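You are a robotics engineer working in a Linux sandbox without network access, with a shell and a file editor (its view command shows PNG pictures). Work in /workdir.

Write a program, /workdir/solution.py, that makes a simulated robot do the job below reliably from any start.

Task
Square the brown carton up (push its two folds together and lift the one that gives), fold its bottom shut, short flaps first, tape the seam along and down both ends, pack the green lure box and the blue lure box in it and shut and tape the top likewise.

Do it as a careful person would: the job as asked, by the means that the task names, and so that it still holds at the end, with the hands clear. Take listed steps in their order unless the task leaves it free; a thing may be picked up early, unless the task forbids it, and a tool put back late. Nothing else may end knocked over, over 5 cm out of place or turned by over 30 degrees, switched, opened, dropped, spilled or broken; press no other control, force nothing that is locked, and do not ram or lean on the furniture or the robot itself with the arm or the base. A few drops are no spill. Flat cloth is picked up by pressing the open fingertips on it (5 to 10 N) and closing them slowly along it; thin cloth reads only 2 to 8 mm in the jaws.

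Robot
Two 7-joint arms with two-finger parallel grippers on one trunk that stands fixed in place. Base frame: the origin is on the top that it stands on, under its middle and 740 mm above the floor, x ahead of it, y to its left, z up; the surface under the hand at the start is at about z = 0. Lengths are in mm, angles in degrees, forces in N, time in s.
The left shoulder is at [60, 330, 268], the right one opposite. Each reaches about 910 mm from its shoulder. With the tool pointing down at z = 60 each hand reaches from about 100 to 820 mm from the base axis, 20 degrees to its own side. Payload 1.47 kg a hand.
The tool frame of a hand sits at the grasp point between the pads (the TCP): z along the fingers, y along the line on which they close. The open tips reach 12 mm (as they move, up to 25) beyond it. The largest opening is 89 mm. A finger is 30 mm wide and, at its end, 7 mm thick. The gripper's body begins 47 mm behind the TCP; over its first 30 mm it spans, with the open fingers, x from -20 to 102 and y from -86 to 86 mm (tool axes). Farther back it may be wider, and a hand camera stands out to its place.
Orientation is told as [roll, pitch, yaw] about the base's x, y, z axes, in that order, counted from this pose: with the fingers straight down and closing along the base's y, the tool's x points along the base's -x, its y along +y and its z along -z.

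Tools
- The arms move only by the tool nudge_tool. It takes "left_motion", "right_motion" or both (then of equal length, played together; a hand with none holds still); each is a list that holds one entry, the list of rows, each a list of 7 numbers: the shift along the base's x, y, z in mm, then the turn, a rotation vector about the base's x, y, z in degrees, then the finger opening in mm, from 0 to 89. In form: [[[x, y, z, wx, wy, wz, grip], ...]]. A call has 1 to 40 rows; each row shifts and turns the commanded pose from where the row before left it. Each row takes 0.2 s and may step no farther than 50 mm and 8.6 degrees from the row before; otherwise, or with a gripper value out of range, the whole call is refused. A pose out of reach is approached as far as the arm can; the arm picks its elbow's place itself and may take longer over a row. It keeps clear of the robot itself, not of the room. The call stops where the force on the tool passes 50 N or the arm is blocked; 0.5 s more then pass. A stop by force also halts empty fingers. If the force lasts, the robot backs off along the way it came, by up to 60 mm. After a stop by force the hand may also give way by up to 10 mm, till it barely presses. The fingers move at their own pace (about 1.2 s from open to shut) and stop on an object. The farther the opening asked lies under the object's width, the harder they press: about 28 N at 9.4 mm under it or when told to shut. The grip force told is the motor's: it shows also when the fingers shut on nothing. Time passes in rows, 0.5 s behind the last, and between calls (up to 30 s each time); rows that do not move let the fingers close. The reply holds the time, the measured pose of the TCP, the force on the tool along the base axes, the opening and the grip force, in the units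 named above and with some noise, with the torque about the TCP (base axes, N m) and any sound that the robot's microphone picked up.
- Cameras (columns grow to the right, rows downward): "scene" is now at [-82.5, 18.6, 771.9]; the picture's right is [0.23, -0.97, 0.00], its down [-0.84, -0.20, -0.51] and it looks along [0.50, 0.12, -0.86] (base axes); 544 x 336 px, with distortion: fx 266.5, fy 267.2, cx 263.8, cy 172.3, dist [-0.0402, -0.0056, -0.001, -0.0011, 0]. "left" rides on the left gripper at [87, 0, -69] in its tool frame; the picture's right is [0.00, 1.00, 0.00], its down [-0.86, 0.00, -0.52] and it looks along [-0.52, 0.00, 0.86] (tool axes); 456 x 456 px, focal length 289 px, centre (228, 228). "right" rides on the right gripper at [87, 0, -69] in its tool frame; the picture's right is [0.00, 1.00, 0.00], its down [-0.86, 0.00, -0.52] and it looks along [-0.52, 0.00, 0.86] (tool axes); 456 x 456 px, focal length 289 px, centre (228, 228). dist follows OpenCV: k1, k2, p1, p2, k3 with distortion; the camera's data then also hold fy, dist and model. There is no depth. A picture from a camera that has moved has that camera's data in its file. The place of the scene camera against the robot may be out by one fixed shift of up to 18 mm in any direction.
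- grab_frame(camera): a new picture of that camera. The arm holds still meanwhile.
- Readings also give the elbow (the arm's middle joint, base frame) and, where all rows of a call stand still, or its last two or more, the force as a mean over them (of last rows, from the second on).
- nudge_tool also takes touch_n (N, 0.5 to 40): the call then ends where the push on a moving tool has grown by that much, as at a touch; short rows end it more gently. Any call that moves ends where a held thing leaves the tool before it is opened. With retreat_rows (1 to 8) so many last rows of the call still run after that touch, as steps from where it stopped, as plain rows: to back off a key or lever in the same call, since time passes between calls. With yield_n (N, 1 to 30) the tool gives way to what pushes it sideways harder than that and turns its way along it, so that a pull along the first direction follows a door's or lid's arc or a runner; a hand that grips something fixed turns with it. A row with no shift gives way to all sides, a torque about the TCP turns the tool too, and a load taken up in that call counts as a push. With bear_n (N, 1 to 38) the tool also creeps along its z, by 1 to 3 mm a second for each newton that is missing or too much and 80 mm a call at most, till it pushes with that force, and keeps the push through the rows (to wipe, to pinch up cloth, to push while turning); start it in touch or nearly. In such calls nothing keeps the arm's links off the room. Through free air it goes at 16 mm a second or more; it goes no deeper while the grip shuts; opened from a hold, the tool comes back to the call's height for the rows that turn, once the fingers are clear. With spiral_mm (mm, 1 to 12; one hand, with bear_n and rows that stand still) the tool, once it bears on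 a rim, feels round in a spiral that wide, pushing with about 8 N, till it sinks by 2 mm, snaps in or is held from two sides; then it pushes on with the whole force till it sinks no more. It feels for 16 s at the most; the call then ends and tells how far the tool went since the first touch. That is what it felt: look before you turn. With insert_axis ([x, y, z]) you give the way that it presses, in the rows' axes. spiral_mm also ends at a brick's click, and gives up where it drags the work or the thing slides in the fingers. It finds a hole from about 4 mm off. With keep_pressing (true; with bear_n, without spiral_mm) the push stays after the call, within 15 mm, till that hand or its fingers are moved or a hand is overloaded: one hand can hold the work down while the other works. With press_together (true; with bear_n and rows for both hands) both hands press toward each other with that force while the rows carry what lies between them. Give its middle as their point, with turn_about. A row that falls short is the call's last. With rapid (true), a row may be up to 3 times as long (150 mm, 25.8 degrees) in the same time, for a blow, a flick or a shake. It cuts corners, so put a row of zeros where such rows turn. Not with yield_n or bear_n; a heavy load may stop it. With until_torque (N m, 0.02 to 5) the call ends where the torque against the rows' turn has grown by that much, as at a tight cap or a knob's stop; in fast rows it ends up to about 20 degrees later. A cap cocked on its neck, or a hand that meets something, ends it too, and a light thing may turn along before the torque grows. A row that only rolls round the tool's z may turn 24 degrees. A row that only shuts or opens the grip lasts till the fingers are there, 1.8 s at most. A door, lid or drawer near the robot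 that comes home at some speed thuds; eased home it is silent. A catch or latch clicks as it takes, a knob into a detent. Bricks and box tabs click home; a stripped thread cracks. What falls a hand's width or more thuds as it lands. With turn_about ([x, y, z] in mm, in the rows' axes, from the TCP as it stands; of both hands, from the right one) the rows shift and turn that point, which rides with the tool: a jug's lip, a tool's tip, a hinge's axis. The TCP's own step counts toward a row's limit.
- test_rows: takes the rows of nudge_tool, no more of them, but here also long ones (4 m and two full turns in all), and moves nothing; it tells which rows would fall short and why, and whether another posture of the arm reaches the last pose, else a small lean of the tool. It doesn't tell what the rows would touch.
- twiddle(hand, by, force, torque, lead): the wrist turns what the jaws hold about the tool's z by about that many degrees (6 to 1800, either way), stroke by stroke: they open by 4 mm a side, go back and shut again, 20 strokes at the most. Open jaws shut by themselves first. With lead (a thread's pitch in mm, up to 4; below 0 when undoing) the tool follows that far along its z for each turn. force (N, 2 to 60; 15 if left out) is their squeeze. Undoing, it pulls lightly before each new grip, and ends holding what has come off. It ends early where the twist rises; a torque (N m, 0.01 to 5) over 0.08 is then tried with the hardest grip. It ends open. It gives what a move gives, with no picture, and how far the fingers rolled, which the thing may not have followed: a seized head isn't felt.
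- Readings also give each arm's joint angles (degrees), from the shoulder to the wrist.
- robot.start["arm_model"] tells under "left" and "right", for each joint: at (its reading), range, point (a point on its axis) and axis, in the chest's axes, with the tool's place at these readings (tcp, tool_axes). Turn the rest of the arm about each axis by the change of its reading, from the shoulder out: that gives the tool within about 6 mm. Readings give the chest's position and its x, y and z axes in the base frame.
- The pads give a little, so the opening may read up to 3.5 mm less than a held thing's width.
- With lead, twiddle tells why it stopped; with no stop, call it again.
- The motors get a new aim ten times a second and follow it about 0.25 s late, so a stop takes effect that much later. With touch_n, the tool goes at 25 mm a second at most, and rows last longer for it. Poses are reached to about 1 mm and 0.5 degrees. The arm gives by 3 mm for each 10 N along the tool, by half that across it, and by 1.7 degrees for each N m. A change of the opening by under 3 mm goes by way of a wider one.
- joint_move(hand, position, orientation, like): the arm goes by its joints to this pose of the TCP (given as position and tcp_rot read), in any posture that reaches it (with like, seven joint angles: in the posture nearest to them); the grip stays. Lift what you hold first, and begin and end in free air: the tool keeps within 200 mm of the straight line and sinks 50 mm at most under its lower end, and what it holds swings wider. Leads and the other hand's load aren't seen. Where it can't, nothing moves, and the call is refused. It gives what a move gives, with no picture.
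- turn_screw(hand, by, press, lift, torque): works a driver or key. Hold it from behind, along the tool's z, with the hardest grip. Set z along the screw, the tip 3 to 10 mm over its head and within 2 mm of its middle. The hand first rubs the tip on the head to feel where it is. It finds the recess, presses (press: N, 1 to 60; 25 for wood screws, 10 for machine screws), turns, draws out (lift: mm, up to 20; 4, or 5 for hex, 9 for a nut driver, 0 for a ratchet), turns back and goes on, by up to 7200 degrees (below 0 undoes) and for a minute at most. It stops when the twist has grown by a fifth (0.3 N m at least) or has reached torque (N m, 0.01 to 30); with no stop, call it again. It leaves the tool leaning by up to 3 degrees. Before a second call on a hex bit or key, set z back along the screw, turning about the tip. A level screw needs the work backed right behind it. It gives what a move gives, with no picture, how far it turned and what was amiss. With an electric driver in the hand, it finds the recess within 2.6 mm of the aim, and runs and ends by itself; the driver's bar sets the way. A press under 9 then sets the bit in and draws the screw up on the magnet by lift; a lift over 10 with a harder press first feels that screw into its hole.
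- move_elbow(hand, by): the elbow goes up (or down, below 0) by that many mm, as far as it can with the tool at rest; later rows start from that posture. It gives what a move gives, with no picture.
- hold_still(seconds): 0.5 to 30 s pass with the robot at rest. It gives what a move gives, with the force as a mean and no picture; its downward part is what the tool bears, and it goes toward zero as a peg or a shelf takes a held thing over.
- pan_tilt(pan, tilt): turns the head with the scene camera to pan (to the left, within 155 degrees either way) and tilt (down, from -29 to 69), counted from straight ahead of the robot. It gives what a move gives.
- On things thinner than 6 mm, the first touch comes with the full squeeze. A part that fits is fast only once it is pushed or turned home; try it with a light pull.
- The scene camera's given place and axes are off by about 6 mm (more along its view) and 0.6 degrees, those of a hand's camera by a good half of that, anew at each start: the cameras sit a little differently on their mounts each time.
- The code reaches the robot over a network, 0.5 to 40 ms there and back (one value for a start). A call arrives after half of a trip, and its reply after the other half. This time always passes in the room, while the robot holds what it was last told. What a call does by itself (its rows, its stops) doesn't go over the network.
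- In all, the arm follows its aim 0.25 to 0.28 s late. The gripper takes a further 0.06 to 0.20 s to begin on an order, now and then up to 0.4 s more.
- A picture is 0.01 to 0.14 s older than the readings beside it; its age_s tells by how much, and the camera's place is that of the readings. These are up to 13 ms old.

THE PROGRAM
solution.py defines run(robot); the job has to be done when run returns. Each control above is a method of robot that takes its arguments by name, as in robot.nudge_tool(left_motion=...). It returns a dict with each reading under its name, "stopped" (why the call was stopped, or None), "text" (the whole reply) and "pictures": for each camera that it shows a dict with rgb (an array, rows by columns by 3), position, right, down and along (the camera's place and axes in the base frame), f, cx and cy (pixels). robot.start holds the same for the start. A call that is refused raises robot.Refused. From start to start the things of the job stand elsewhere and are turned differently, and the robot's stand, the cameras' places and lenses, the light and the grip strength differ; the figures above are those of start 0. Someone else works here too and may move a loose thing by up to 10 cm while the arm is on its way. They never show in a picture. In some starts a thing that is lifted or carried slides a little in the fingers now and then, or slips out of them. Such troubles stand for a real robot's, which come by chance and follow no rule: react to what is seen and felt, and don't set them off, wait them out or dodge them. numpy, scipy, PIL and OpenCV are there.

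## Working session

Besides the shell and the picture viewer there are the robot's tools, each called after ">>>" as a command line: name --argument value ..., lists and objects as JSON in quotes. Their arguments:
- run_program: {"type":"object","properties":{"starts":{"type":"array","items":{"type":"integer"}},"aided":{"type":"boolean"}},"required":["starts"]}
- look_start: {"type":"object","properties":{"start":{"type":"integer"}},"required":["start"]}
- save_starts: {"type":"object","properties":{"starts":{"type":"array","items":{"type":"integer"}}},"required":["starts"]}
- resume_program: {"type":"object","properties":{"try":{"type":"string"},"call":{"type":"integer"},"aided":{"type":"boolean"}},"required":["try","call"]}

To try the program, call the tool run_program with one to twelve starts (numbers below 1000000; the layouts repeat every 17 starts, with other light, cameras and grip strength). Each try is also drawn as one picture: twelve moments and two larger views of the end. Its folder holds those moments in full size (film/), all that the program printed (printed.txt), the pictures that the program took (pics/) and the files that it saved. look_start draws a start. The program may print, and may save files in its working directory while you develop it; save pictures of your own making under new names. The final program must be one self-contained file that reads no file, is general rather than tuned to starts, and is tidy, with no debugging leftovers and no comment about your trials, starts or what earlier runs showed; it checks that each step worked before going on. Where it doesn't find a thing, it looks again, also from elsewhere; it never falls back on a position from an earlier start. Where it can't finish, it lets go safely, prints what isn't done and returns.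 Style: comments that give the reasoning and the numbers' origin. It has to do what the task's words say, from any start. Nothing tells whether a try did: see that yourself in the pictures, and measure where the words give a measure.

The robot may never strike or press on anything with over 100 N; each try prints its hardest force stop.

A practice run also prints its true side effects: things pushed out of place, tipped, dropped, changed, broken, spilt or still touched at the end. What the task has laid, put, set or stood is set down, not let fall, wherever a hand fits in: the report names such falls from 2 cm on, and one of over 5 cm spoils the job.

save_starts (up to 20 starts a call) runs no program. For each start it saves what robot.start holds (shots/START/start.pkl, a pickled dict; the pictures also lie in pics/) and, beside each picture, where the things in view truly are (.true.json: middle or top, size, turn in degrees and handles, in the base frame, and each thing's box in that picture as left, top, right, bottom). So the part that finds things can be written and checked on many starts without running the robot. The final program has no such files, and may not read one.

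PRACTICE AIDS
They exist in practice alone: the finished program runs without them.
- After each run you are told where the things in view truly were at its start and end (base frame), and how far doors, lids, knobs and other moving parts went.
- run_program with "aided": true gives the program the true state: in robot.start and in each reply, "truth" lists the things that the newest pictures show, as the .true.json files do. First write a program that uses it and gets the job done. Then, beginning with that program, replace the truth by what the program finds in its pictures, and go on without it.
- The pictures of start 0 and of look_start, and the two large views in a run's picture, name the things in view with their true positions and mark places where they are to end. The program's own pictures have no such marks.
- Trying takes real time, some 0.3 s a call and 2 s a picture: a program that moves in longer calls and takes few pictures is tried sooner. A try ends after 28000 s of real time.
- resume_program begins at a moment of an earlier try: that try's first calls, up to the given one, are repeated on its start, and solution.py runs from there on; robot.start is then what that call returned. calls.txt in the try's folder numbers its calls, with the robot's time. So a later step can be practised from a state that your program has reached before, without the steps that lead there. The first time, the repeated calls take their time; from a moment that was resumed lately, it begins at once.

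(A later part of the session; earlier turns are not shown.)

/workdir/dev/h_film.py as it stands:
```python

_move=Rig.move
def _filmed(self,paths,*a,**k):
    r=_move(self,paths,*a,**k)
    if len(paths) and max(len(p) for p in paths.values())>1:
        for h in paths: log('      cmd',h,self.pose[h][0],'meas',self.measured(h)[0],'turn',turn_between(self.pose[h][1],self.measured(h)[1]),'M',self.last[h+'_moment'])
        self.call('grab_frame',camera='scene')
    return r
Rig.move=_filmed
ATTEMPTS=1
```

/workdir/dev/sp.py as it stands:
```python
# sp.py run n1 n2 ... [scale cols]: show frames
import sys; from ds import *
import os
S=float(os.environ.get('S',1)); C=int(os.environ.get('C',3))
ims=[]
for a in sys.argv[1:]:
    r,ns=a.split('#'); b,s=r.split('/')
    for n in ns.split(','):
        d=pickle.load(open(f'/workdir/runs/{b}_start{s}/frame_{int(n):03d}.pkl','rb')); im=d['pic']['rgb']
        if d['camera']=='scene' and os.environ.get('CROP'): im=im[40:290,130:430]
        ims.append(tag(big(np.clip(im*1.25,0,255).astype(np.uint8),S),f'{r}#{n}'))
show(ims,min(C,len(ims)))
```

```bash
cd /workdir/dev; W=200 ./lg 068/28 330 356; ls ../runs/068_start28/*.pkl | tr '\n' ' '
```

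```text
#331 625s pic scene bw:178.0 
 > find_standing (0.77 270.63 -57.43 109.09 -26.28 -4.76 -0.34 -0.11)
#332 628s joint L [261 -36 397] F[-0.2 -0.3 -0.1] w56.0 q[ 76 -20 0 116 -30 78 82] 
#333 628s pic left bw:178.0 
 > find_standing (0.93 316.36 -58.35 101.56 -0.78 -7.95 -0.76 -2.01)
#334 631s joint L [301 446 331] F[ 0. 0.7 -0.4] w56.0 q[ 32 -56 -33 133 -27 96 7] 
#335 632s L [301 445 331] F[-0.3 0. 1.2] w88.8 R [ 344 -477 345] F[-0.9 0.3 0.6] w0.3 g18 
#336 635s joint L [299 24 245] F[ 0.1 -0.3 -1.3] w88.8 q[ 59 -20 1 137 -21 59 83] 
#337 637s joint R [ 383 -207 240] F[0.1 0.5 0.2] w0.3 g18 q[ 18 -23 -14 141 26 67 73] 
#338 640s L [312 -35 148] F[ 0.5 -0.4 -0.3] w88.8 R [ 370 -144 143] F[ 0.6 -0.3 0.5] w0.3 g18 
 cmd left [311.5 -35.2 147.9] meas [311.5 -35.1 147.8] turn [-0.3 -0.2 0.1] M [0.03, -0.02, -0.01]
 cmd right [ 369.6 -144.2 143.5] meas [ 369.7 -144.3 142.9] turn [-0. 0.1 0.1] M [-0.01, -0.01, -0.01]
#339 640s pic scene bw:178.0 
#340 643s R [ 365 -124 112] F[-0.6 -0.1 0.3] w0.3 g18 
 cmd right [ 365.6 -124.2 113.4] meas [ 365.3 -123.6 112.4] turn [-0. -0. 0.] M [0.0, -0.02, 0.01]
#341 643s pic scene bw:178.0 
#342 645s L [317 -54 99] F[ 0.6 0.2 -0.5] w88.8 
 cmd left [315.6 -55. 99.9] meas [316.6 -54.4 99.3] turn [-0.3 -0.2 0.1] M [0.04, 0.0, 0.04]
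#343 645s pic scene bw:178.0 
#344 647s R [ 380 -193 253] F[-0.1 0.1 -0.2] w0.3 g18 
 cmd right [ 379.6 -192.7 253.4] meas [ 380.1 -193.1 253.3] turn [ 0. -0.1 -0.1] M [0.01, 0.02, 0.03]
#345 647s pic scene bw:178.0 
#346 649s L [317 -55 94] F[0.8 0.5 0.3] w88.8 
#347 650s L [317 -55 92] F[0.5 1.6 8.4] w89.1 
#348 652s L [317 -56 92] F[-1.8 4.6 17.9] w89.1 
#349 653s L [317 -56 91] F[-2.2 6.6 25.6] w89.1 
#350 656s joint R [ 452 -102 237] F[-0.2 0.3 -0.4] w0.3 g18 q[ 34 19 -10 89 9 98 11] 
#351 658s R [ 380 -117 143] F[-0.2 0.4 -1.2] w0.3 g18 
 cmd right [ 380.5 -116.7 142.4] meas [ 380. -117.3 142.7] turn [-0.3 0. -0.3] M [-0.04, 0.0, 0.02]
#352 658s pic scene bw:178.0 
#353 661s L [273 -21 191] F[0.2 0.8 0.1] w88.8 
 cmd left [273.3 -22.8 190. ] meas [273.1 -21.3 190.8] turn [-0.3 -0.3 0. ] M [0.01, 0.03, -0.03]
#354 661s pic scene bw:178.0 
#355 662s R [ 368 -119 120] F[-0.3 -0.2 0.1] w0.3 g18 
 cmd right [ 367.9 -119.3 120.5] meas [ 368. -119.3 120.1] turn [-0.3 0.1 -0.3] M [0.01, -0.04, 0.01]
#356 662s pic scene bw:178.0 
../runs/068_start28/frame_331.pkl ../runs/068_start28/frame_333.pkl ../runs/068_start28/frame_339.pkl ../runs/068_start28/frame_341.pkl ../runs/068_start28/frame_343.pkl ../runs/068_start28/frame_345.pkl ../runs/068_start28/frame_352.pkl ../runs/068_start28/frame_354.pkl ../runs/068_start28/frame_356.pkl ../runs/068_start28/frame_360.pkl ../runs/068_start28/frame_362.pkl ../runs/068_start28/frame_364.pkl 
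```

View /workdir/runs/068_start28/film.png

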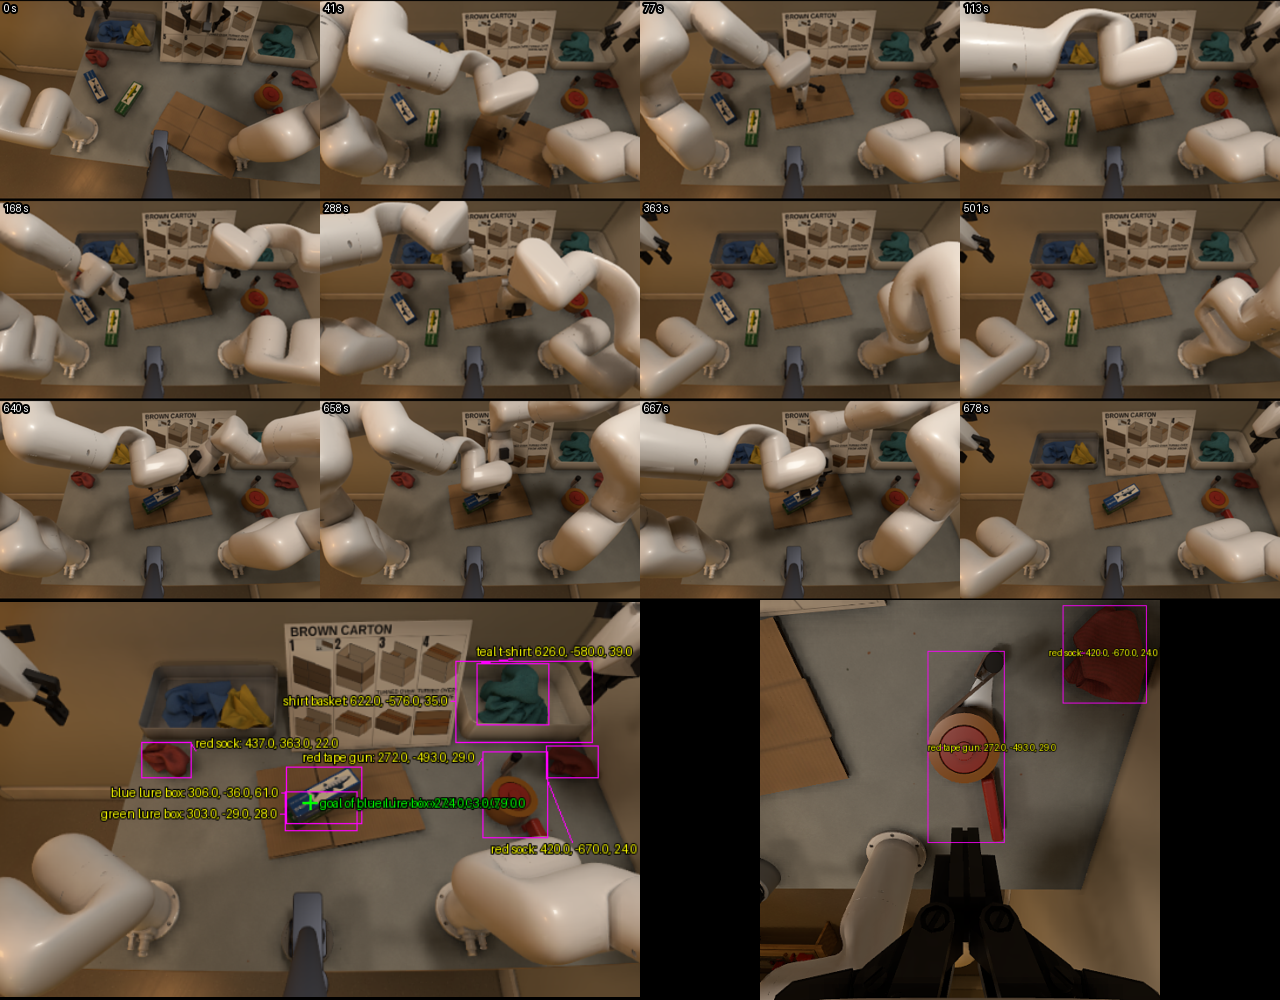

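```bash
cd /workdir/dev; ./lg 067/31 309 311; sed -n 309,316p /workdir/runs/067_start31/calls.txt | cut -c1-100; ./lg 067/28 10 80
```

```text
#309 590s pic left bbf:89.9 brown@[378,-36,45]y-91t90 bw:90.3 fbf:90.2 lbf:89.9 rbf:89.9 
 > lure_below left ([299.1 -44.9 56. ] y121.8)
#310 595s joint L [302 446 331] F[0. 0.2 0.5] w55.6 q[ 32 -56 -33 133 -27 96 7] 
===== 11 fold the top call 310
#311 595s pic scene brown@[378,-36,45]y-91t90 
 > find_standing (0.93 299.33 -37.95 89.89 0.69 0.57 -0.21 0.00)
309 583.7 s nudge_tool
310 586.8 s nudge_tool
311 588.3 s nudge_tool
312 590.4 s nudge_tool
313 590.5 s grab_frame
314 594.6 s joint_move
315 594.6 s grab_frame
316 597.4 s nudge_tool
#10 8s pic scene 
 > find_lure blue (0.91 [282. 336.4 16. ] y38.0)
 > parking_place green ([175. 180. 16.] y0.0)
#11 8s pic scene 
 > find_lure green (0.86 [232.8 168.1 16. ] y157.0)
 > plan_lure green (29.31 right y157.0 0 ([175. 180. 36.] ..))
#12 14s R [ 344 -478 345] F[ 0. -0.2 -0.5] w80.2 
#13 16s joint R [232 169 156] F[ 0.3 -0.8 0.1] w80.2 q[ 51 16 21 109 -7 55 -80] 
#14 16s pic right brown@[146,-103,2]y-114t0 green@[227,159,16]y157t0
 > lure_below right ([224.2 163.1 16. ] y157.0)
#15 18s R [225 161 81] F[-0.1 -0.1 0. ] w80.2 
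#16 20s R [225 162 36] F[-0.2 0.3 0.9] w80.2 {'touch_n': 6} 
#17 22s R [225 162 36] F[-0.4 0.5 -0.1] w49.0 g26 
#18 23s R [225 163 78] F[-0.6 -0.3 -0.7] w49.0 g26 
#19 24s R [176 179 79] F[-0.2 -0.3 -1.1] w49.0 g26 
#20 25s R [176 178 61] F[-0.6 0.3 -1.2] w49.0 g26 
#21 28s R [176 180 36] F[ 0.8 -0.2 0.4] w49.0 g26 {'touch_n': 3} STOP row 12 (right hand): the force on the tool changed by as much as 
#22 29s R [176 179 36] F[-0.3 0.1 0.2] w75.1 
#23 30s R [177 179 146] F[-0.4 -0.7 -0.2] w75.1 
#24 33s joint R [ 297 -230 87] F[-0.9 -0.6 -0.1] w75.1 q[ 37 -6 -9 148 -8 62 -47] 
#25 35s joint R [ 344 -479 345] F[ 0. -0.3 -0.1] w75.1 q[ 14 -38 -30 125 -16 87 -8] 
#26 35s pic scene brown@[146,-103,2]y-114t0 
 > find_lure green (0.89 [186.1 185.2 16. ] y1.0)
#27 35s pic scene brown@[146,-103,2]y-114t0 
 > find_lure blue (0.87 [281.5 337.3 16. ] y36.0)
#28 35s pic scene brown@[146,-103,2]y-114t0 
 > find_lying (0.93 [200.6 -1.5 0. ] y65.4 1.97)
#29 41s joint L [ 147 -120 136] F[-0.5 0.2 -1.1] w88.8 q[ 55 5 23 127 -3 47 146] 
#30 42s L [ 147 -120 36] F[-0.6 -0.3 0.4] w88.8 
#31 43s L [ 147 -120 24] F[-0.1 0.5 1. ] w88.8 {'touch_n': 3} STOP row 5 (left hand): the force on the tool changed by as much as w 
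#32 48s L [319 -28 23] F[-2.9 -1.1 7.9] w89.0 {'bear_n': 8} 
#33 50s L [320 -25 138] F[ 0. -0.2 -0.5] w88.7 
#34 53s joint L [302 446 331] F[-0.6 0. 0. ] w88.7 q[ 32 -56 -33 133 -27 96 7] 
#35 53s pic scene brown@[307,-30,2]y-105t0 
 > find_lying (0.95 [345.8 82.3 0. ] y74.7 1.86)
#36 53s pic scene brown@[307,-30,2]y-105t0 
 > find_lure green (0.84 [185.5 186.5 16. ] y2.0)
#37 53s pic scene brown@[307,-30,2]y-105t0 
 > find_lure blue (0.91 [282.2 336.6 16. ] y38.0)
#38 53s pic scene brown@[307,-30,2]y-105t0 
 > find_lying (0.95 [345.7 82.4 0. ] y74.7 1.85)
#39 58s joint L [312 -42 136] F[-0.1 -0.1 0.1] w88.7 q[ 37 3 18 129 -1 47 -48] 
#40 59s L [312 -43 34] F[0.4 1. 0.2] w88.7 
#41 61s L [312 -43 24] F[-0.4 0.6 1.5] w88.7 {'touch_n': 3} STOP row 6 (left hand): the force on the tool changed by as much as w 
#42 64s L [318 -26 24] F[-2.1 -0.5 6.2] w89.1 {'bear_n': 8} 
#43 66s L [320 -24 140] F[-0.3 1.3 0.5] w88.7 
#44 68s joint L [301 445 331] F[-0.3 -0.3 -0.6] w88.7 q[ 32 -56 -33 133 -27 96 8] 
#45 68s pic scene brown@[314,-21,2]y-100t0 
 > find_lying (0.95 [341.8 93.9 0. ] y80.3 1.85)
#46 68s pic scene brown@[314,-21,2]y-100t0 
 > find_lure green (0.84 [185.2 186.6 16. ] y2.0)
#47 68s pic scene brown@[314,-21,2]y-100t0 
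 > find_lure blue (0.90 [282. 336.2 16. ] y37.0)
#48 68s pic scene brown@[314,-21,2]y-100t0 
 > find_lying (0.95 [341.9 93.9 0. ] y80.3 1.86)
#49 72s joint L [319 -35 135] F[-0.9 -0.3 0.2] w88.7 q[ 37 3 17 129 -1 47 -44] 
#50 73s L [322 -34 33] F[ 0.1 -0.3 -0.2] w88.7 
#51 75s L [321 -34 24] F[-0.2 0.3 1.7] w88.7 {'touch_n': 3} STOP row 6 (left hand): the force on the tool changed by as much as w 
#52 77s L [319 -28 24] F[-3. -1. 7.4] w89.0 {'bear_n': 8} 
#53 78s L [320 -24 139] F[1.1 0.2 0.6] w88.7 
#54 80s joint L [301 445 331] F[0.4 1.1 0.3] w88.7 q[ 33 -56 -33 133 -27 96 7] 
#55 80s pic scene brown@[315,-18,2]y-95t0 
 > find_lying (0.95 [334.4 97.9 0. ] y84.7 1.83)
#56 80s pic scene brown@[315,-18,2]y-95t0 
 > find_lure green (0.88 [186.4 187.1 16. ] y1.0)
#57 80s pic scene brown@[315,-18,2]y-95t0 
 > find_lure blue (0.92 [282.3 336.6 16. ] y38.0)
#58 80s pic scene brown@[315,-18,2]y-95t0 
 > find_lying (0.95 [334.7 97.9 0. ] y84.6 1.84)
#59 85s joint L [322 -32 135] F[-0.3 -0.2 -0.5] w88.7 q[ 37 2 16 130 -1 47 -40] 
#60 86s L [324 -31 34] F[-0.8 0.5 0.4] w88.7 
#61 88s L [323 -31 24] F[-0.6 0.5 1.4] w88.7 {'touch_n': 3} STOP row 6 (left hand): the force on the tool changed by as much as w 
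#62 90s L [319 -28 24] F[-2.2 -0.5 7.9] w89.2 {'bear_n': 8} 
#63 92s L [320 -24 140] F[-0.2 -0.2 0.7] w88.7 
#64 93s joint L [301 446 331] F[-0.2 -0.3 0.1] w88.7 q[ 32 -56 -33 133 -27 96 7] 
#65 93s pic scene brown@[314,-18,2]y-94t0 
 > find_lying (0.95 [330. 98.7 0. ] y86.5 1.82)
#66 93s pic scene brown@[314,-18,2]y-94t0 
 > find_lure green (0.87 [186.1 187. 16. ] y2.0)
#67 93s pic scene brown@[314,-18,2]y-94t0 
 > find_lure blue (0.91 [282.4 337.1 16. ] y38.0)
#68 93s pic scene brown@[314,-18,2]y-94t0 
 > find_lying (0.95 [330.2 98.7 0. ] y86.5 1.82)
#69 99s joint L [322 -30 135] F[-0.4 0. 0.3] w88.7 q[ 36 2 17 130 -1 47 -38] 
#70 100s L [322 -32 34] F[-0.8 -0.4 0.6] w88.7 
#71 102s L [322 -32 24] F[0.2 0.6 1.2] w88.7 {'touch_n': 3} STOP row 5 (left hand): the force on the tool changed by as much as w 
#72 104s L [320 -28 24] F[-2.9 -1.4 7.7] w89.3 {'bear_n': 8} 
#73 105s L [321 -24 140] F[-0.2 0.8 -0.8] w88.7 
#74 108s joint L [302 445 331] F[-0.5 -0.1 0.4] w88.7 q[ 32 -56 -33 133 -27 96 7] 
TROUBLE the flat carton does not slide into place ['fold, across = self.place_flat()', "raise Trouble('the flat carton does not slide into place')"]
#75 108s pic scene brown@[314,-16,2]y-93t0 
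===== 1 slide the carton into place and set the head camera call 75
#76 108s pic scene brown@[314,-16,2]y-93t0 
 > find_lying (0.95 [329.1 100.1 0. ] y87.1 1.83)
#77 108s pic scene brown@[314,-16,2]y-93t0 
 > find_lure green (0.87 [186.4 187. 16. ] y2.0)
#78 108s pic scene brown@[314,-16,2]y-93t0 
 > find_lure blue (0.91 [282.2 336.6 16. ] y38.0)
#79 108s pic scene brown@[314,-16,2]y-93t0 
 > find_lying (0.95 [329.2 100.1 0. ] y87.1 1.83)
#80 112s joint L [281 -86 275] F[-0.4 -0.1 0.6] w88.7 q[ 35 -10 36 124 -28 57 86] 
```

```bash
cd /workdir/runs; for d in 066_* 067_*; do echo -n "$d: "; awk '/^===== 2/{exit} /find_lying/{y=$0; sub(/.*\] y/,"",y); split(y,a," "); last=a[1]; p=$0; sub(/.*\[/,"",p); sub(/ 0\. *\].*/,"",p)} /bear_n/{printf "%s(%s) > ", last,p} END{print last"("p")"}' $d/log.txt | sed 's/  */ /g' | cut -c1-220; done; cd ../dev; FROM=067_start31 ./b 11 11 310 h_film.py
```

```text
066_start17: 176.8( 85.2 -44.3 ) > 141.3(187.6 36.2 ) > 95.2(314.1 87. ) > 91.7(316.7 97.9 )
066_start18: 116.9(177.5 50.3 ) > 90.9(316.8 101.9 )
066_start19: 90.9(133.8 18.7 ) > 88.1(319.3 109.2 )
066_start20: 78.9(142.8 -31.6 ) > 88.4(319.6 103.6 )
066_start21: 99.3(205. 51.3 ) > 91.9(303.4 101.7 ) > 89.9(320.6 101.9 )
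066_start23: 92.1(209.5 11.8 ) > 87.2(316.6 93.1 )
066_start26: 79.3(166.3 -54.2 ) > 89.4(320.4 101.6 )
066_start27: 93.3(116.9 87. ) > 89.9(309.8 102.3 )
067_start18: 116.8(177.6 50.5 ) > 93.1(310.3 102.6 ) > 91.4(316.7 103. )
067_start19: 91.0(133.4 18.4 ) > 88.2(316.4 107.8 )
067_start21: 99.1(205.4 51.3 ) > 92.9(301.4 101.1 ) > 91.3(313.1 101.7 )
067_start23: 92.2(209.4 11.7 ) > 91.4(312.6 103.2 )
067_start26: 79.3(166.2 -54. ) > 88.8(319.9 99.8 )
067_start27: 93.3(116.6 87. ) > 89.0(314. 100.6 )
067_start28: 65.4(200.6 -1.5 ) > 74.7(345.7 82.4 ) > 80.3(341.9 93.9 ) > 84.6(334.7 97.9 ) > 86.5(330.2 98.7 ) > 87.1(329.1 100. )
067_start30: 109.3(141.7 25.7 ) > 89.6(319.3 116.6 )
067_start31: 77.5(155.7 -35. ) > 87.5(320.3 100.8 )
067_start32: 81.4(171.7 -50.4 ) > 88.6(320.6 98.3 )
ok
```

>>> resume_program --try "067_start31" --call 314 --aided true

```text
start 31: the program ran to its end; ended at 646 s after 35 calls; force stops 0; side effects: none; picture: runs/069_start31/film.png
truly, at the start (base frame, mm): green lure box middle [220.0, 101.0, 16.0], turned -159.0 degrees; brown carton inside top [92.0, -118.0, 79.0], turned -103.0 degrees; blue lure box middle [291.0, 314.0, 16.0], turned -31.0 degrees; carton leaflet middle [589.0, -160.0, 133.0], turned -94.0 degrees; yellow wiping cloth middle [581.0, 176.0, 22.0]; red sock middle [437.0, 363.0, 22.0]; washing basket middle [622.0, 264.0, 25.0], turned -90.0 degrees; blue wiping cloth middle [624.0, 318.0, 21.0]; brown carton left top flap middle [211.0, -110.0, 8.0], turned to 0.0 degrees (shut 90.0, open 0.0); brown carton front top flap middle [207.0, -145.0, 2.0], turned to 0.0 degrees (shut 90.0, open 0.0); brown carton left wall middle [136.0, -92.0, 8.0], turned to 2.0 degrees (shut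 90.0, open 0.0); brown carton back top flap middle [174.0, -291.0, 11.0], turned to 0.0 degrees (shut 90.0, open 0.0)
truly, at the end (base frame, mm): brown carton middle [374.0, -32.0, 45.0], turned -90.0 degrees; blue lure box middle [301.0, -50.0, 55.0], turned -59.0 degrees; red tape gun middle [275.0, -506.0, 29.0], turned 13.0 degrees; red sock middle [437.0, 363.0, 22.0]; red sock middle [420.0, -670.0, 24.0]; teal t-shirt middle [626.0, -580.0, 39.0]; shirt basket middle [622.0, -576.0, 35.0], turned -90.0 degrees; brown carton right wall middle [296.0, -147.0, 45.0], turned to 87.4 degrees (shut 90.0, open 0.0)
truly, parts that move: brown carton left top flap turns from 90 (shut) to 0 (open) degrees: 0 at the start, 0 to 95.6 on the way, 88.8 at the end; brown carton front top flap turns from 90 (shut) to 0 (open) degrees: 0 at the start, -3.9 to 90.3 on the way, 52.8 at the end; brown carton left wall turns from 90 (shut) to 0 (open) degrees: 2 at the start, 2 to 129.4 on the way, 87.4 at the end; brown carton back top flap turns from 90 (shut) to 0 (open) degrees: 0 at the start, -0.9 to 74.2 on the way, 40.4 at the end; brown carton left bottom flap turns from 90 (shut) to 0 (open) degrees: 0 at the start, -6 to 146.2 on the way, 89.8 at the end; brown carton front bottom flap turns from 90 (shut) to 0 (open) degrees: 0 at the start, 0 to 90.3 on the way, 90.1 at the end; brown carton back wall turns from 90 (shut) to 0 (open) degrees: 178 at the start, 50.6 to 178 on the way, 92.6 at the end; brown carton back bottom flap turns from 90 (shut) to 0 (open) degrees: 0 at the start, 0 to 90.3 on the way, 89.8 at the end
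The carton is packed and taped.
```

```bash
cd /workdir/dev; W=200 ./lg 069/31 310 346; N=$(ls ../runs/069_start31/*.pkl | sed 's/.*frame_//; s/.pkl//' | head -9 | tr '\n' ',' | sed 's/,$//'); CROP=1 S=1.5 C=3 python3 sp.py "069/31#$N"
```

```text
#311 586s pic scene brown@[376,-35,45]y-91t90 
 > find_standing (0.89 296.79 -38.25 89.87 0.35 0.47 -0.03 0.00)
#312 589s L [301 446 330] F[-0.3 -0.2 -0.4] w88.7 R [ 344 -478 345] F[-0.3 0.3 0.2] w0.0 g19 
#313 591s joint L [296 46 245] F[ 0.2 -0.1 0.1] w88.7 q[ 66 -28 -6 144 -25 56 73] 
#314 594s joint R [ 331 -197 240] F[-0.9 -0.1 -0.4] w0.0 g20 q[ 14 -40 -7 154 28 64 86] 
#315 597s L [297 -13 148] F[-0.9 3.4 1.9] w88.8 R [ 332 -134 146] F[-0.6 -2. 3.8] w0.0 g19 
 cmd left [296.8 -14.6 147.9] meas [297.4 -13.2 148.1] turn [-0.1 0.3 0.2] M [0.16, 0.01, -0.04]
 cmd right [ 331.6 -133.1 143.5] meas [ 332.4 -134.3 145.9] turn [ 0.2 -0. 0. ] M [0.04, 0.02, 0.03]
#316 597s pic scene bw:90.8 lbf:89.8 ltf:43.6 rtf:40.2
#317 599s R [ 341 -117 132] F[ -2.8 -16.8 31.4] w0.0 g20 
 cmd right [ 331.6 -112.7 113.4] meas [ 341.4 -117.1 131.8] turn [ 0.6 -3.1 -1.6] M [-0.06, -1.14, -0.59]
#318 599s pic scene bw:90.8 lbf:89.8 ltf:46.0 rtf:58.0
#319 602s L [298 -35 104] F[1. 4.8 9.1] w87.4 
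 cmd left [296.7 -34.8 99.9] meas [297.6 -34.8 104.2] turn [-0.7 0.4 0.2] M [-0.04, 0.21, 0.03]
#320 602s pic scene bw:90.8 ltf:90.9 rtf:75.8
#321 604s R [ 332 -184 254] F[-0.5 -1. -1.2] w0.0 g19 
 cmd right [ 331.5 -182.7 253.4] meas [ 332. -184.1 253.5] turn [0.1 0.2 0. ] M [-0.01, -0.03, 0.01]
#322 604s pic scene bw:90.8 ltf:91.1 rtf:76.2
#323 605s L [298 -36 102] F[-0.6 7.6 14.4] w87.4 
#324 607s L [298 -36 99] F[-0.7 7.6 20. ] w87.4 
#325 608s L [298 -37 99] F[-1.5 9.4 21.8] w87.4 
#326 610s joint R [ 420 -107 238] F[ 1. -1. -0.7] w0.0 g19 q[ 27 11 -2 100 11 94 22] 
#327 613s R [ 361 -110 156] F[14.9 -3.5 21.4] w0.0 g19 
 cmd right [ 347.8 -108.4 142.4] meas [ 360.7 -110.1 155.7] turn [ 0.5 -1.1 -0.9] M [-0.08, 0.25, 0.05]
#328 613s pic scene bw:92.6 ltf:95.6 rtf:81.9
#329 616s L [262 5 199] F[ 0. -0.2 0.4] w88.4 
 cmd left [261.8 5.3 199.2] meas [262.4 5. 198.8] turn [-0.6 0.2 0. ] M [-0.04, 0.01, 0.01]
#330 616s pic scene bw:92.6 fbf:90.1 ftf:49.5 ltf:95.0 rtf:84.7
#331 618s R [ 338 -109 126] F[ 2. -1.8 9.7] w0.0 g20 
 cmd right [ 334.9 -108.3 120.5] meas [ 338.3 -109.2 125.5] turn [ 0.1 -0.7 -0.5] M [-0.01, -0.04, 0.0]
#332 618s pic scene bw:92.6 ftf:76.6 ltf:92.7 rtf:88.2
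#333 619s R [ 337 -109 118] F[ 0.5 -1.4 8.7] w0.0 g19 
#334 621s R [ 337 -109 118] F[-2.4 -4.1 20.7] w0.0 g19 
#335 622s R [ 337 -109 117] F[-3.8 -5.1 22.3] w0.0 g19 
#336 623s L [263 5 199] F[-0.6 0.1 0.3] w59.7 
#337 628s joint L [ 172 -108 228] F[-0.3 -0.1 -0.4] w59.7 q[ 16 -10 62 123 -5 58 -98] 
#338 632s L [ 250 -109 121] F[-1.8 0.7 5.6] w60.1 
 cmd left [ 250.2 -108.1 119.2] meas [ 249.6 -108.7 121. ] turn [-0. -0.3 -0.3] M [0.07, -0.08, 0.02]
#339 632s pic scene btf:73.7 bw:92.6 ftf:90.3 ltf:90.0 
#340 635s hold_ 
#341 638s L [ 209 -109 249] F[ 0.6 -0.5 -0.2] w59.4 R [ 384 -110 256] F[ 0.1 -0.6 -0.7] w0.0 g19 
 cmd left [ 208.2 -108. 249.1] meas [ 209.4 -108.7 249.3] turn [-0.1 -0.1 -0.2] M [0.02, 0.06, 0.0]
 cmd right [ 383.3 -108.4 256.7] meas [ 383.9 -110.3 256.2] turn [-0. -0.3 -0.6] M [0.0, 0.03, 0.01]
#342 638s pic scene brown@[374,-32,45]y-90t90 btf:40.4 bw:92.6 fbf:90.1 ftf:52.8 ltf:88.8
#343 642s joint R [ 351 -129 389] F[-0.8 -0.2 0.4] w0.0 g19 q[ 36 -23 1 113 -4 89 5] 
#344 643s joint R [ 344 -479 345] F[ 0. -0.1 0.1] w0.0 g19 q[ 14 -38 -30 126 -16 86 -8] 
#345 646s joint L [301 445 330] F[-0.9 -0.4 0. ] w59.4 q[ 32 -56 -34 133 -27 96 7] 
===== end call 345
```

View /workdir/v/a.png

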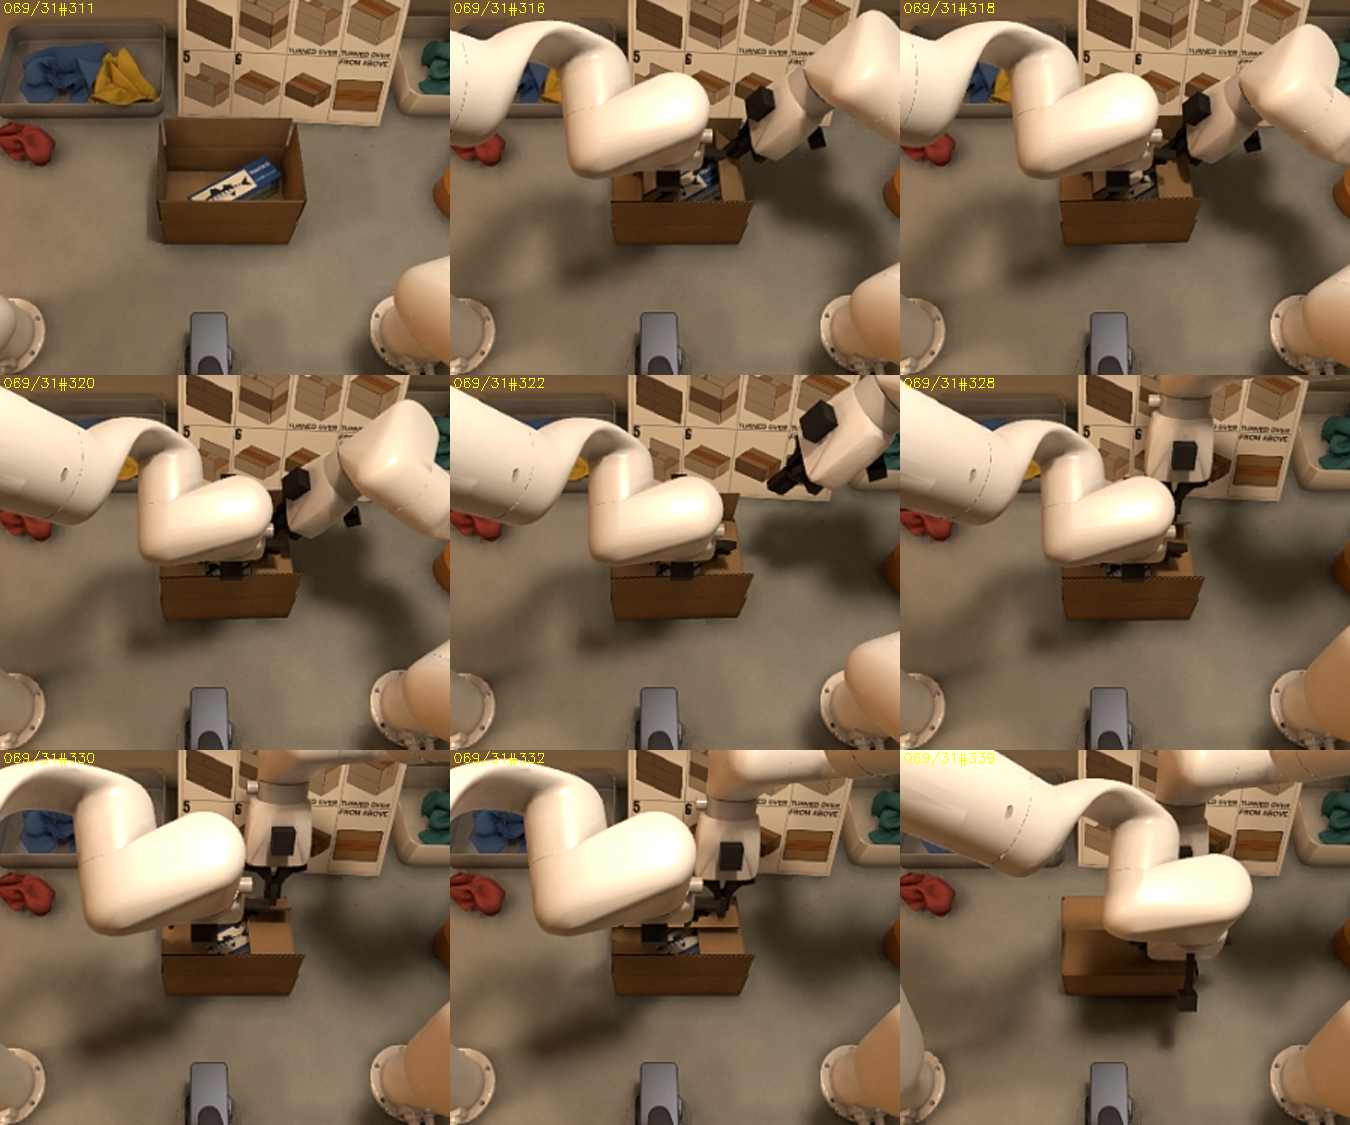

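```bash
cd /workdir/dev; ./lg 067/26 42 68; echo; ./lg 067/31 42 60 | head -22; echo; ALL=1 ./lg 067/27 8 19;  echo; ALL=1 ./lg 067/18 303 312
```

```text
#42 64s pic left brown@[317,-12,2]y-91t0 bw:178.0 
#43 66s joint L [278 44 448] F[ 0.8 -0.7 -0.9] w88.6 q[ 43 -20 16 102 -13 96 -60] 
#44 69s joint L [301 446 330] F[-0.1 0. -0.2] w88.6 q[ 32 -56 -34 133 -27 96 7] 
 > find_lying (0.98 [321.6 98. 0. ] y88.7 1.91)
 > find_lying (0.98 [319.3 99.8 0. ] y88.5 1.90)
#45 69s pic scene brown@[317,-12,2]y-91t0 
 > find_lying (0.96 [319.9 99.8 0. ] y88.8 1.92)
===== 2 square the carton up call 45
#46 69s pic scene brown@[317,-12,2]y-91t0 
 > find_lying (0.96 [320.9 98.2 0. ] y89.0 0.20)
#47 69s pic scene brown@[317,-12,2]y-91t0 
 > find_lying (0.96 [321.1 98.8 0. ] y88.5 1.95)
#48 69s pic scene brown@[317,-12,2]y-91t0 
 > find_lure green (0.87 [117.6 122.8 16. ] y61.0)
#49 69s pic scene brown@[317,-12,2]y-91t0 
 > find_lure blue (0.81 [255.1 331.5 16. ] y56.0)
#50 69s pic scene brown@[317,-12,2]y-91t0 
 > find_lying (0.96 [320.9 98.7 0. ] y88.6 1.91)
#51 76s L [301 446 331] F[ 0.2 0.3 -0.4] w0.1 g23 R [ 345 -478 344] F[ 0.8 -0.7 -0.2] w0.0 g18 
#52 79s joint L [322 126 156] F[ 0. -0.3 0.7] w0.1 g23 q[ 74 -27 -36 151 -18 51 140] 
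#53 83s joint R [ 311 -296 156] F[1.2 0.6 0.5] w0.0 g18 q[ 52 -51 -40 161 -36 68 131] 
#54 85s L [322 126 25] F[-1.6 -0.3 5.5] w4.5 g2 R [ 312 -297 27] F[-0.2 -0.4 0.2] w0.0 g18 STOP row 6 (left hand): the force on the tool passed its li
TROUBLE stopped in row 6 (left hand): the force on the tool passed its limit at 50 N (the readings are from after the stop); the commanded pose is now
#55 85s pic scene brown@[317,-12,2]y-91t0 bw:178.0 
#56 86s L [322 126 26] F[-1.6 -0.3 4. ] w11.3 
#57 89s R [ 310 -295 293] F[ 0.4 -0.4 0.1] w0.0 g18 
#58 92s L [322 125 292] F[-0.1 -1.2 0.7] w11.3 
#59 95s joint R [ 345 -478 345] F[ 0.2 -0.2 -0.1] w0.0 g18 q[ 14 -37 -29 125 -16 87 -8] 
#60 99s joint L [301 446 331] F[ 0.3 -0.4 0.5] w11.3 q[ 32 -56 -34 133 -27 96 7] 
===== 2 square the carton up call 60
#61 99s pic scene brown@[317,-12,2]y-91t0 
 > find_lying (0.96 [320.8 98.2 0. ] y89.0 0.21)
#62 99s pic scene brown@[317,-12,2]y-91t0 
 > find_lying (0.96 [321. 98.8 0. ] y88.5 1.90)
#63 99s pic scene brown@[317,-12,2]y-91t0 
 > find_lure green (0.87 [117.6 122.7 16. ] y62.0)
#64 99s pic scene brown@[317,-12,2]y-91t0 
 > find_lure blue (0.79 [256.4 330.6 16. ] y54.0)
#65 99s pic scene brown@[317,-12,2]y-91t0 
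 > find_lying (0.96 [320.8 98.8 0. ] y88.6 1.86)
#66 103s L [301 446 330] F[-0.9 -0.2 -1.2] w0.0 g22 R [ 345 -478 345] F[-0.2 -0.2 -0.9] w0.0 g18 
#67 106s joint L [321 126 156] F[ 0.1 0.1 -0.2] w0.0 g21 q[ 73 -27 -36 151 -18 51 141] 
#68 110s joint R [ 312 -297 156] F[ 0.1 -0.8 0.4] w0.0 g18 q[ 52 -51 -40 161 -36 68 131] 

#42 57s pic scene brown@[128,-127,2]y-103t0 
 > find_lure green (0.85 [ 75.1 112.2 16. ] y1.0)
#43 57s pic scene brown@[128,-127,2]y-103t0 
 > find_lure blue (0.83 [264. 311.2 16. ] y0.0)
#44 57s pic scene brown@[128,-127,2]y-103t0 
 > find_lying (0.93 [155.7 -35. 0. ] y77.5 2.02)
#45 63s joint L [ 127 -162 135] F[-0.9 0.9 -0.2] w74.6 q[ 88 11 -6 118 1 49 158] 
#46 64s L [ 128 -162 36] F[ 0.7 0.1 -0.3] w88.2 
#47 66s L [ 128 -163 25] F[ 0.3 -0.1 1.3] w88.7 {'touch_n': 3} STOP row 6 (left hand): the force on the tool changed by as much as w 
#48 70s L [320 -28 24] F[-2. -2.4 7.3] w88.9 {'bear_n': 8} 
#49 71s L [320 -23 139] F[-0.9 1.2 -0.9] w88.6 
#50 75s joint L [302 445 330] F[ 0.4 -0.1 0.6] w88.6 q[ 33 -56 -33 133 -27 96 7] 
#51 75s pic scene brown@[308,2,2]y-93t0 
 > find_lying (0.97 [320.3 100.9 0. ] y87.6 2.02)
#52 75s pic scene brown@[308,2,2]y-93t0 
 > find_lure green (0.85 [ 78.2 112.2 16. ] y1.0)
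#53 75s pic scene brown@[308,2,2]y-93t0 
 > find_lure blue (0.85 [262.8 310.7 16. ] y0.0)
#54 75s pic scene brown@[308,2,2]y-93t0 
 > find_lying (0.97 [320.3 100.9 0. ] y87.5 2.03)
#55 80s joint L [274 -84 276] F[-0.2 -0.2 0.1] w88.6 q[ 35 -11 37 125 -27 57 86] 
#56 80s pic left brown@[308,2,2]y-93t0 bw:178.0 

#8 10s pic scene blue@[215,334,16]y152t0 green@[239,184,16]y12t0 redt@[187,-471,29]y7t0
 > find_lying (0.93 [117.4 86.9 0. ] y93.2 2.17)
===== 1 slide the carton into place and set the head camera call 8
#9 10s pic scene blue@[215,334,16]y152t0 green@[239,184,16]y12t0 redt@[187,-471,29]y7t0
 > find_lying (0.93 [117.1 86.8 0. ] y93.3 2.17)
#10 10s pic scene blue@[215,334,16]y152t0 green@[239,184,16]y12t0 redt@[187,-471,29]y7t0
 > find_lure green (0.93 [236.7 179.7 16. ] y11.0)
#11 10s pic scene blue@[215,334,16]y152t0 green@[239,184,16]y12t0 redt@[187,-471,29]y7t0
 > find_lure blue (0.65 [200.9 314.4 16. ] y150.0)
 > parking_place green ([175. 180. 16.] y0.0)
#12 10s pic scene blue@[215,334,16]y152t0 green@[239,184,16]y12t0 redt@[187,-471,29]y7t0
 > find_lure green (0.92 [235.8 179.7 16. ] y11.0)
 > plan_lure green (29.67 right y11.0 0 ([175. 180. 36.] ..))
#13 16s R [ 344 -478 344] F[ 0.5 -1. 0.6] w79.8 
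#14 19s joint R [237 179 156] F[-0.3 0.2 0.5] w79.8 q[ 50 18 22 107 -8 56 65] 
#15 19s pic right blue@[215,334,16]y152t0 brown@[130,-12,2]y-86t0 bw:178.0 green@[239,184,16]y12t0
 > lure_below right ([240.7 185. 16. ] y13.0)
#16 20s R [240 187 84] F[ 0.2 -0.1 0. ] w79.8 
#17 23s R [240 187 47] F[-0.1 -1.3 2.6] w79.8 {'touch_n': 6} STOP row 9 (right hand): the force on the tool changed by as much as 
TROUBLE the fingers landed on something beside the green lure box ['fold, across = self.place_flat()', 'self.make_room([flat_block(*place) for place i
#18 23s pic scene blue@[215,334,16]y152t0 brown@[130,-12,2]y-86t0 bw:178.0 green@[160,202,16]y12t0
#19 26s R [240 185 295] F[ 0.4 0.5 -0.8] w79.8 

#303 578s joint R [ 344 -478 344] F[ 0.3 -0.8 0.4] w56.1 q[ 15 -37 -30 125 -16 87 -7] 
===== 10 pack the blue lure box call 303
#304 578s pic scene blue@[267,316,16]y-150t0 brown@[381,-36,45]y-90t90 green@[307,-33,23]y119t0 redt@[216,-528,29]y12t0
 > find_standing (0.93 306.47 -36.68 89.39 0.90 0.66 -0.39 0.00)
#305 578s pic scene blue@[267,316,16]y-150t0 brown@[381,-36,45]y-90t90 green@[307,-33,23]y119t0 redt@[216,-528,29]y12t0
 > find_lure blue (0.88 [267.2 318.4 16. ] y30.0)
 > plan_lure blue (18.62 left y-150.0 0 ([306.5 -30.7 76. ] ..))
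#306 580s L [302 445 331] F[-0.3 1.4 1. ] w80.2 
#307 584s joint L [273 318 156] F[-0.1 -0.8 -0.4] w80.2 q[ 65 -86 -51 164 -51 96 -97] 
#308 584s pic left blue@[267,316,16]y-150t0 brown@[381,-36,45]y-90t90 bw:90.0 green@[307,-33,23]y119t0 lbf:89.9 redt@[216,-528,29]y12t0
 > lure_below left ([270.2 313.2 16. ] y30.0)
#309 584s L [271 313 79] F[ 0.1 0.4 -0.2] w80.2 
#310 587s L [270 314 47] F[ 0.3 -0.7 1.5] w80.1 {'touch_n': 6} STOP row 9 (left hand): the force on the tool changed by as much as w 
TROUBLE the fingers landed on something beside the blue lure box
#311 587s pic scene bbf:89.9 blue@[245,366,16]y-150t0 brown@[381,-36,45]y-90t90 bw:90.0 fbf:90.2 green@[307,-33,23]y119t0 lbf:89.9 redt@[216,-528,29]y
#312 590s L [268 315 295] F[0. 0.7 0.2] w79.9 
```

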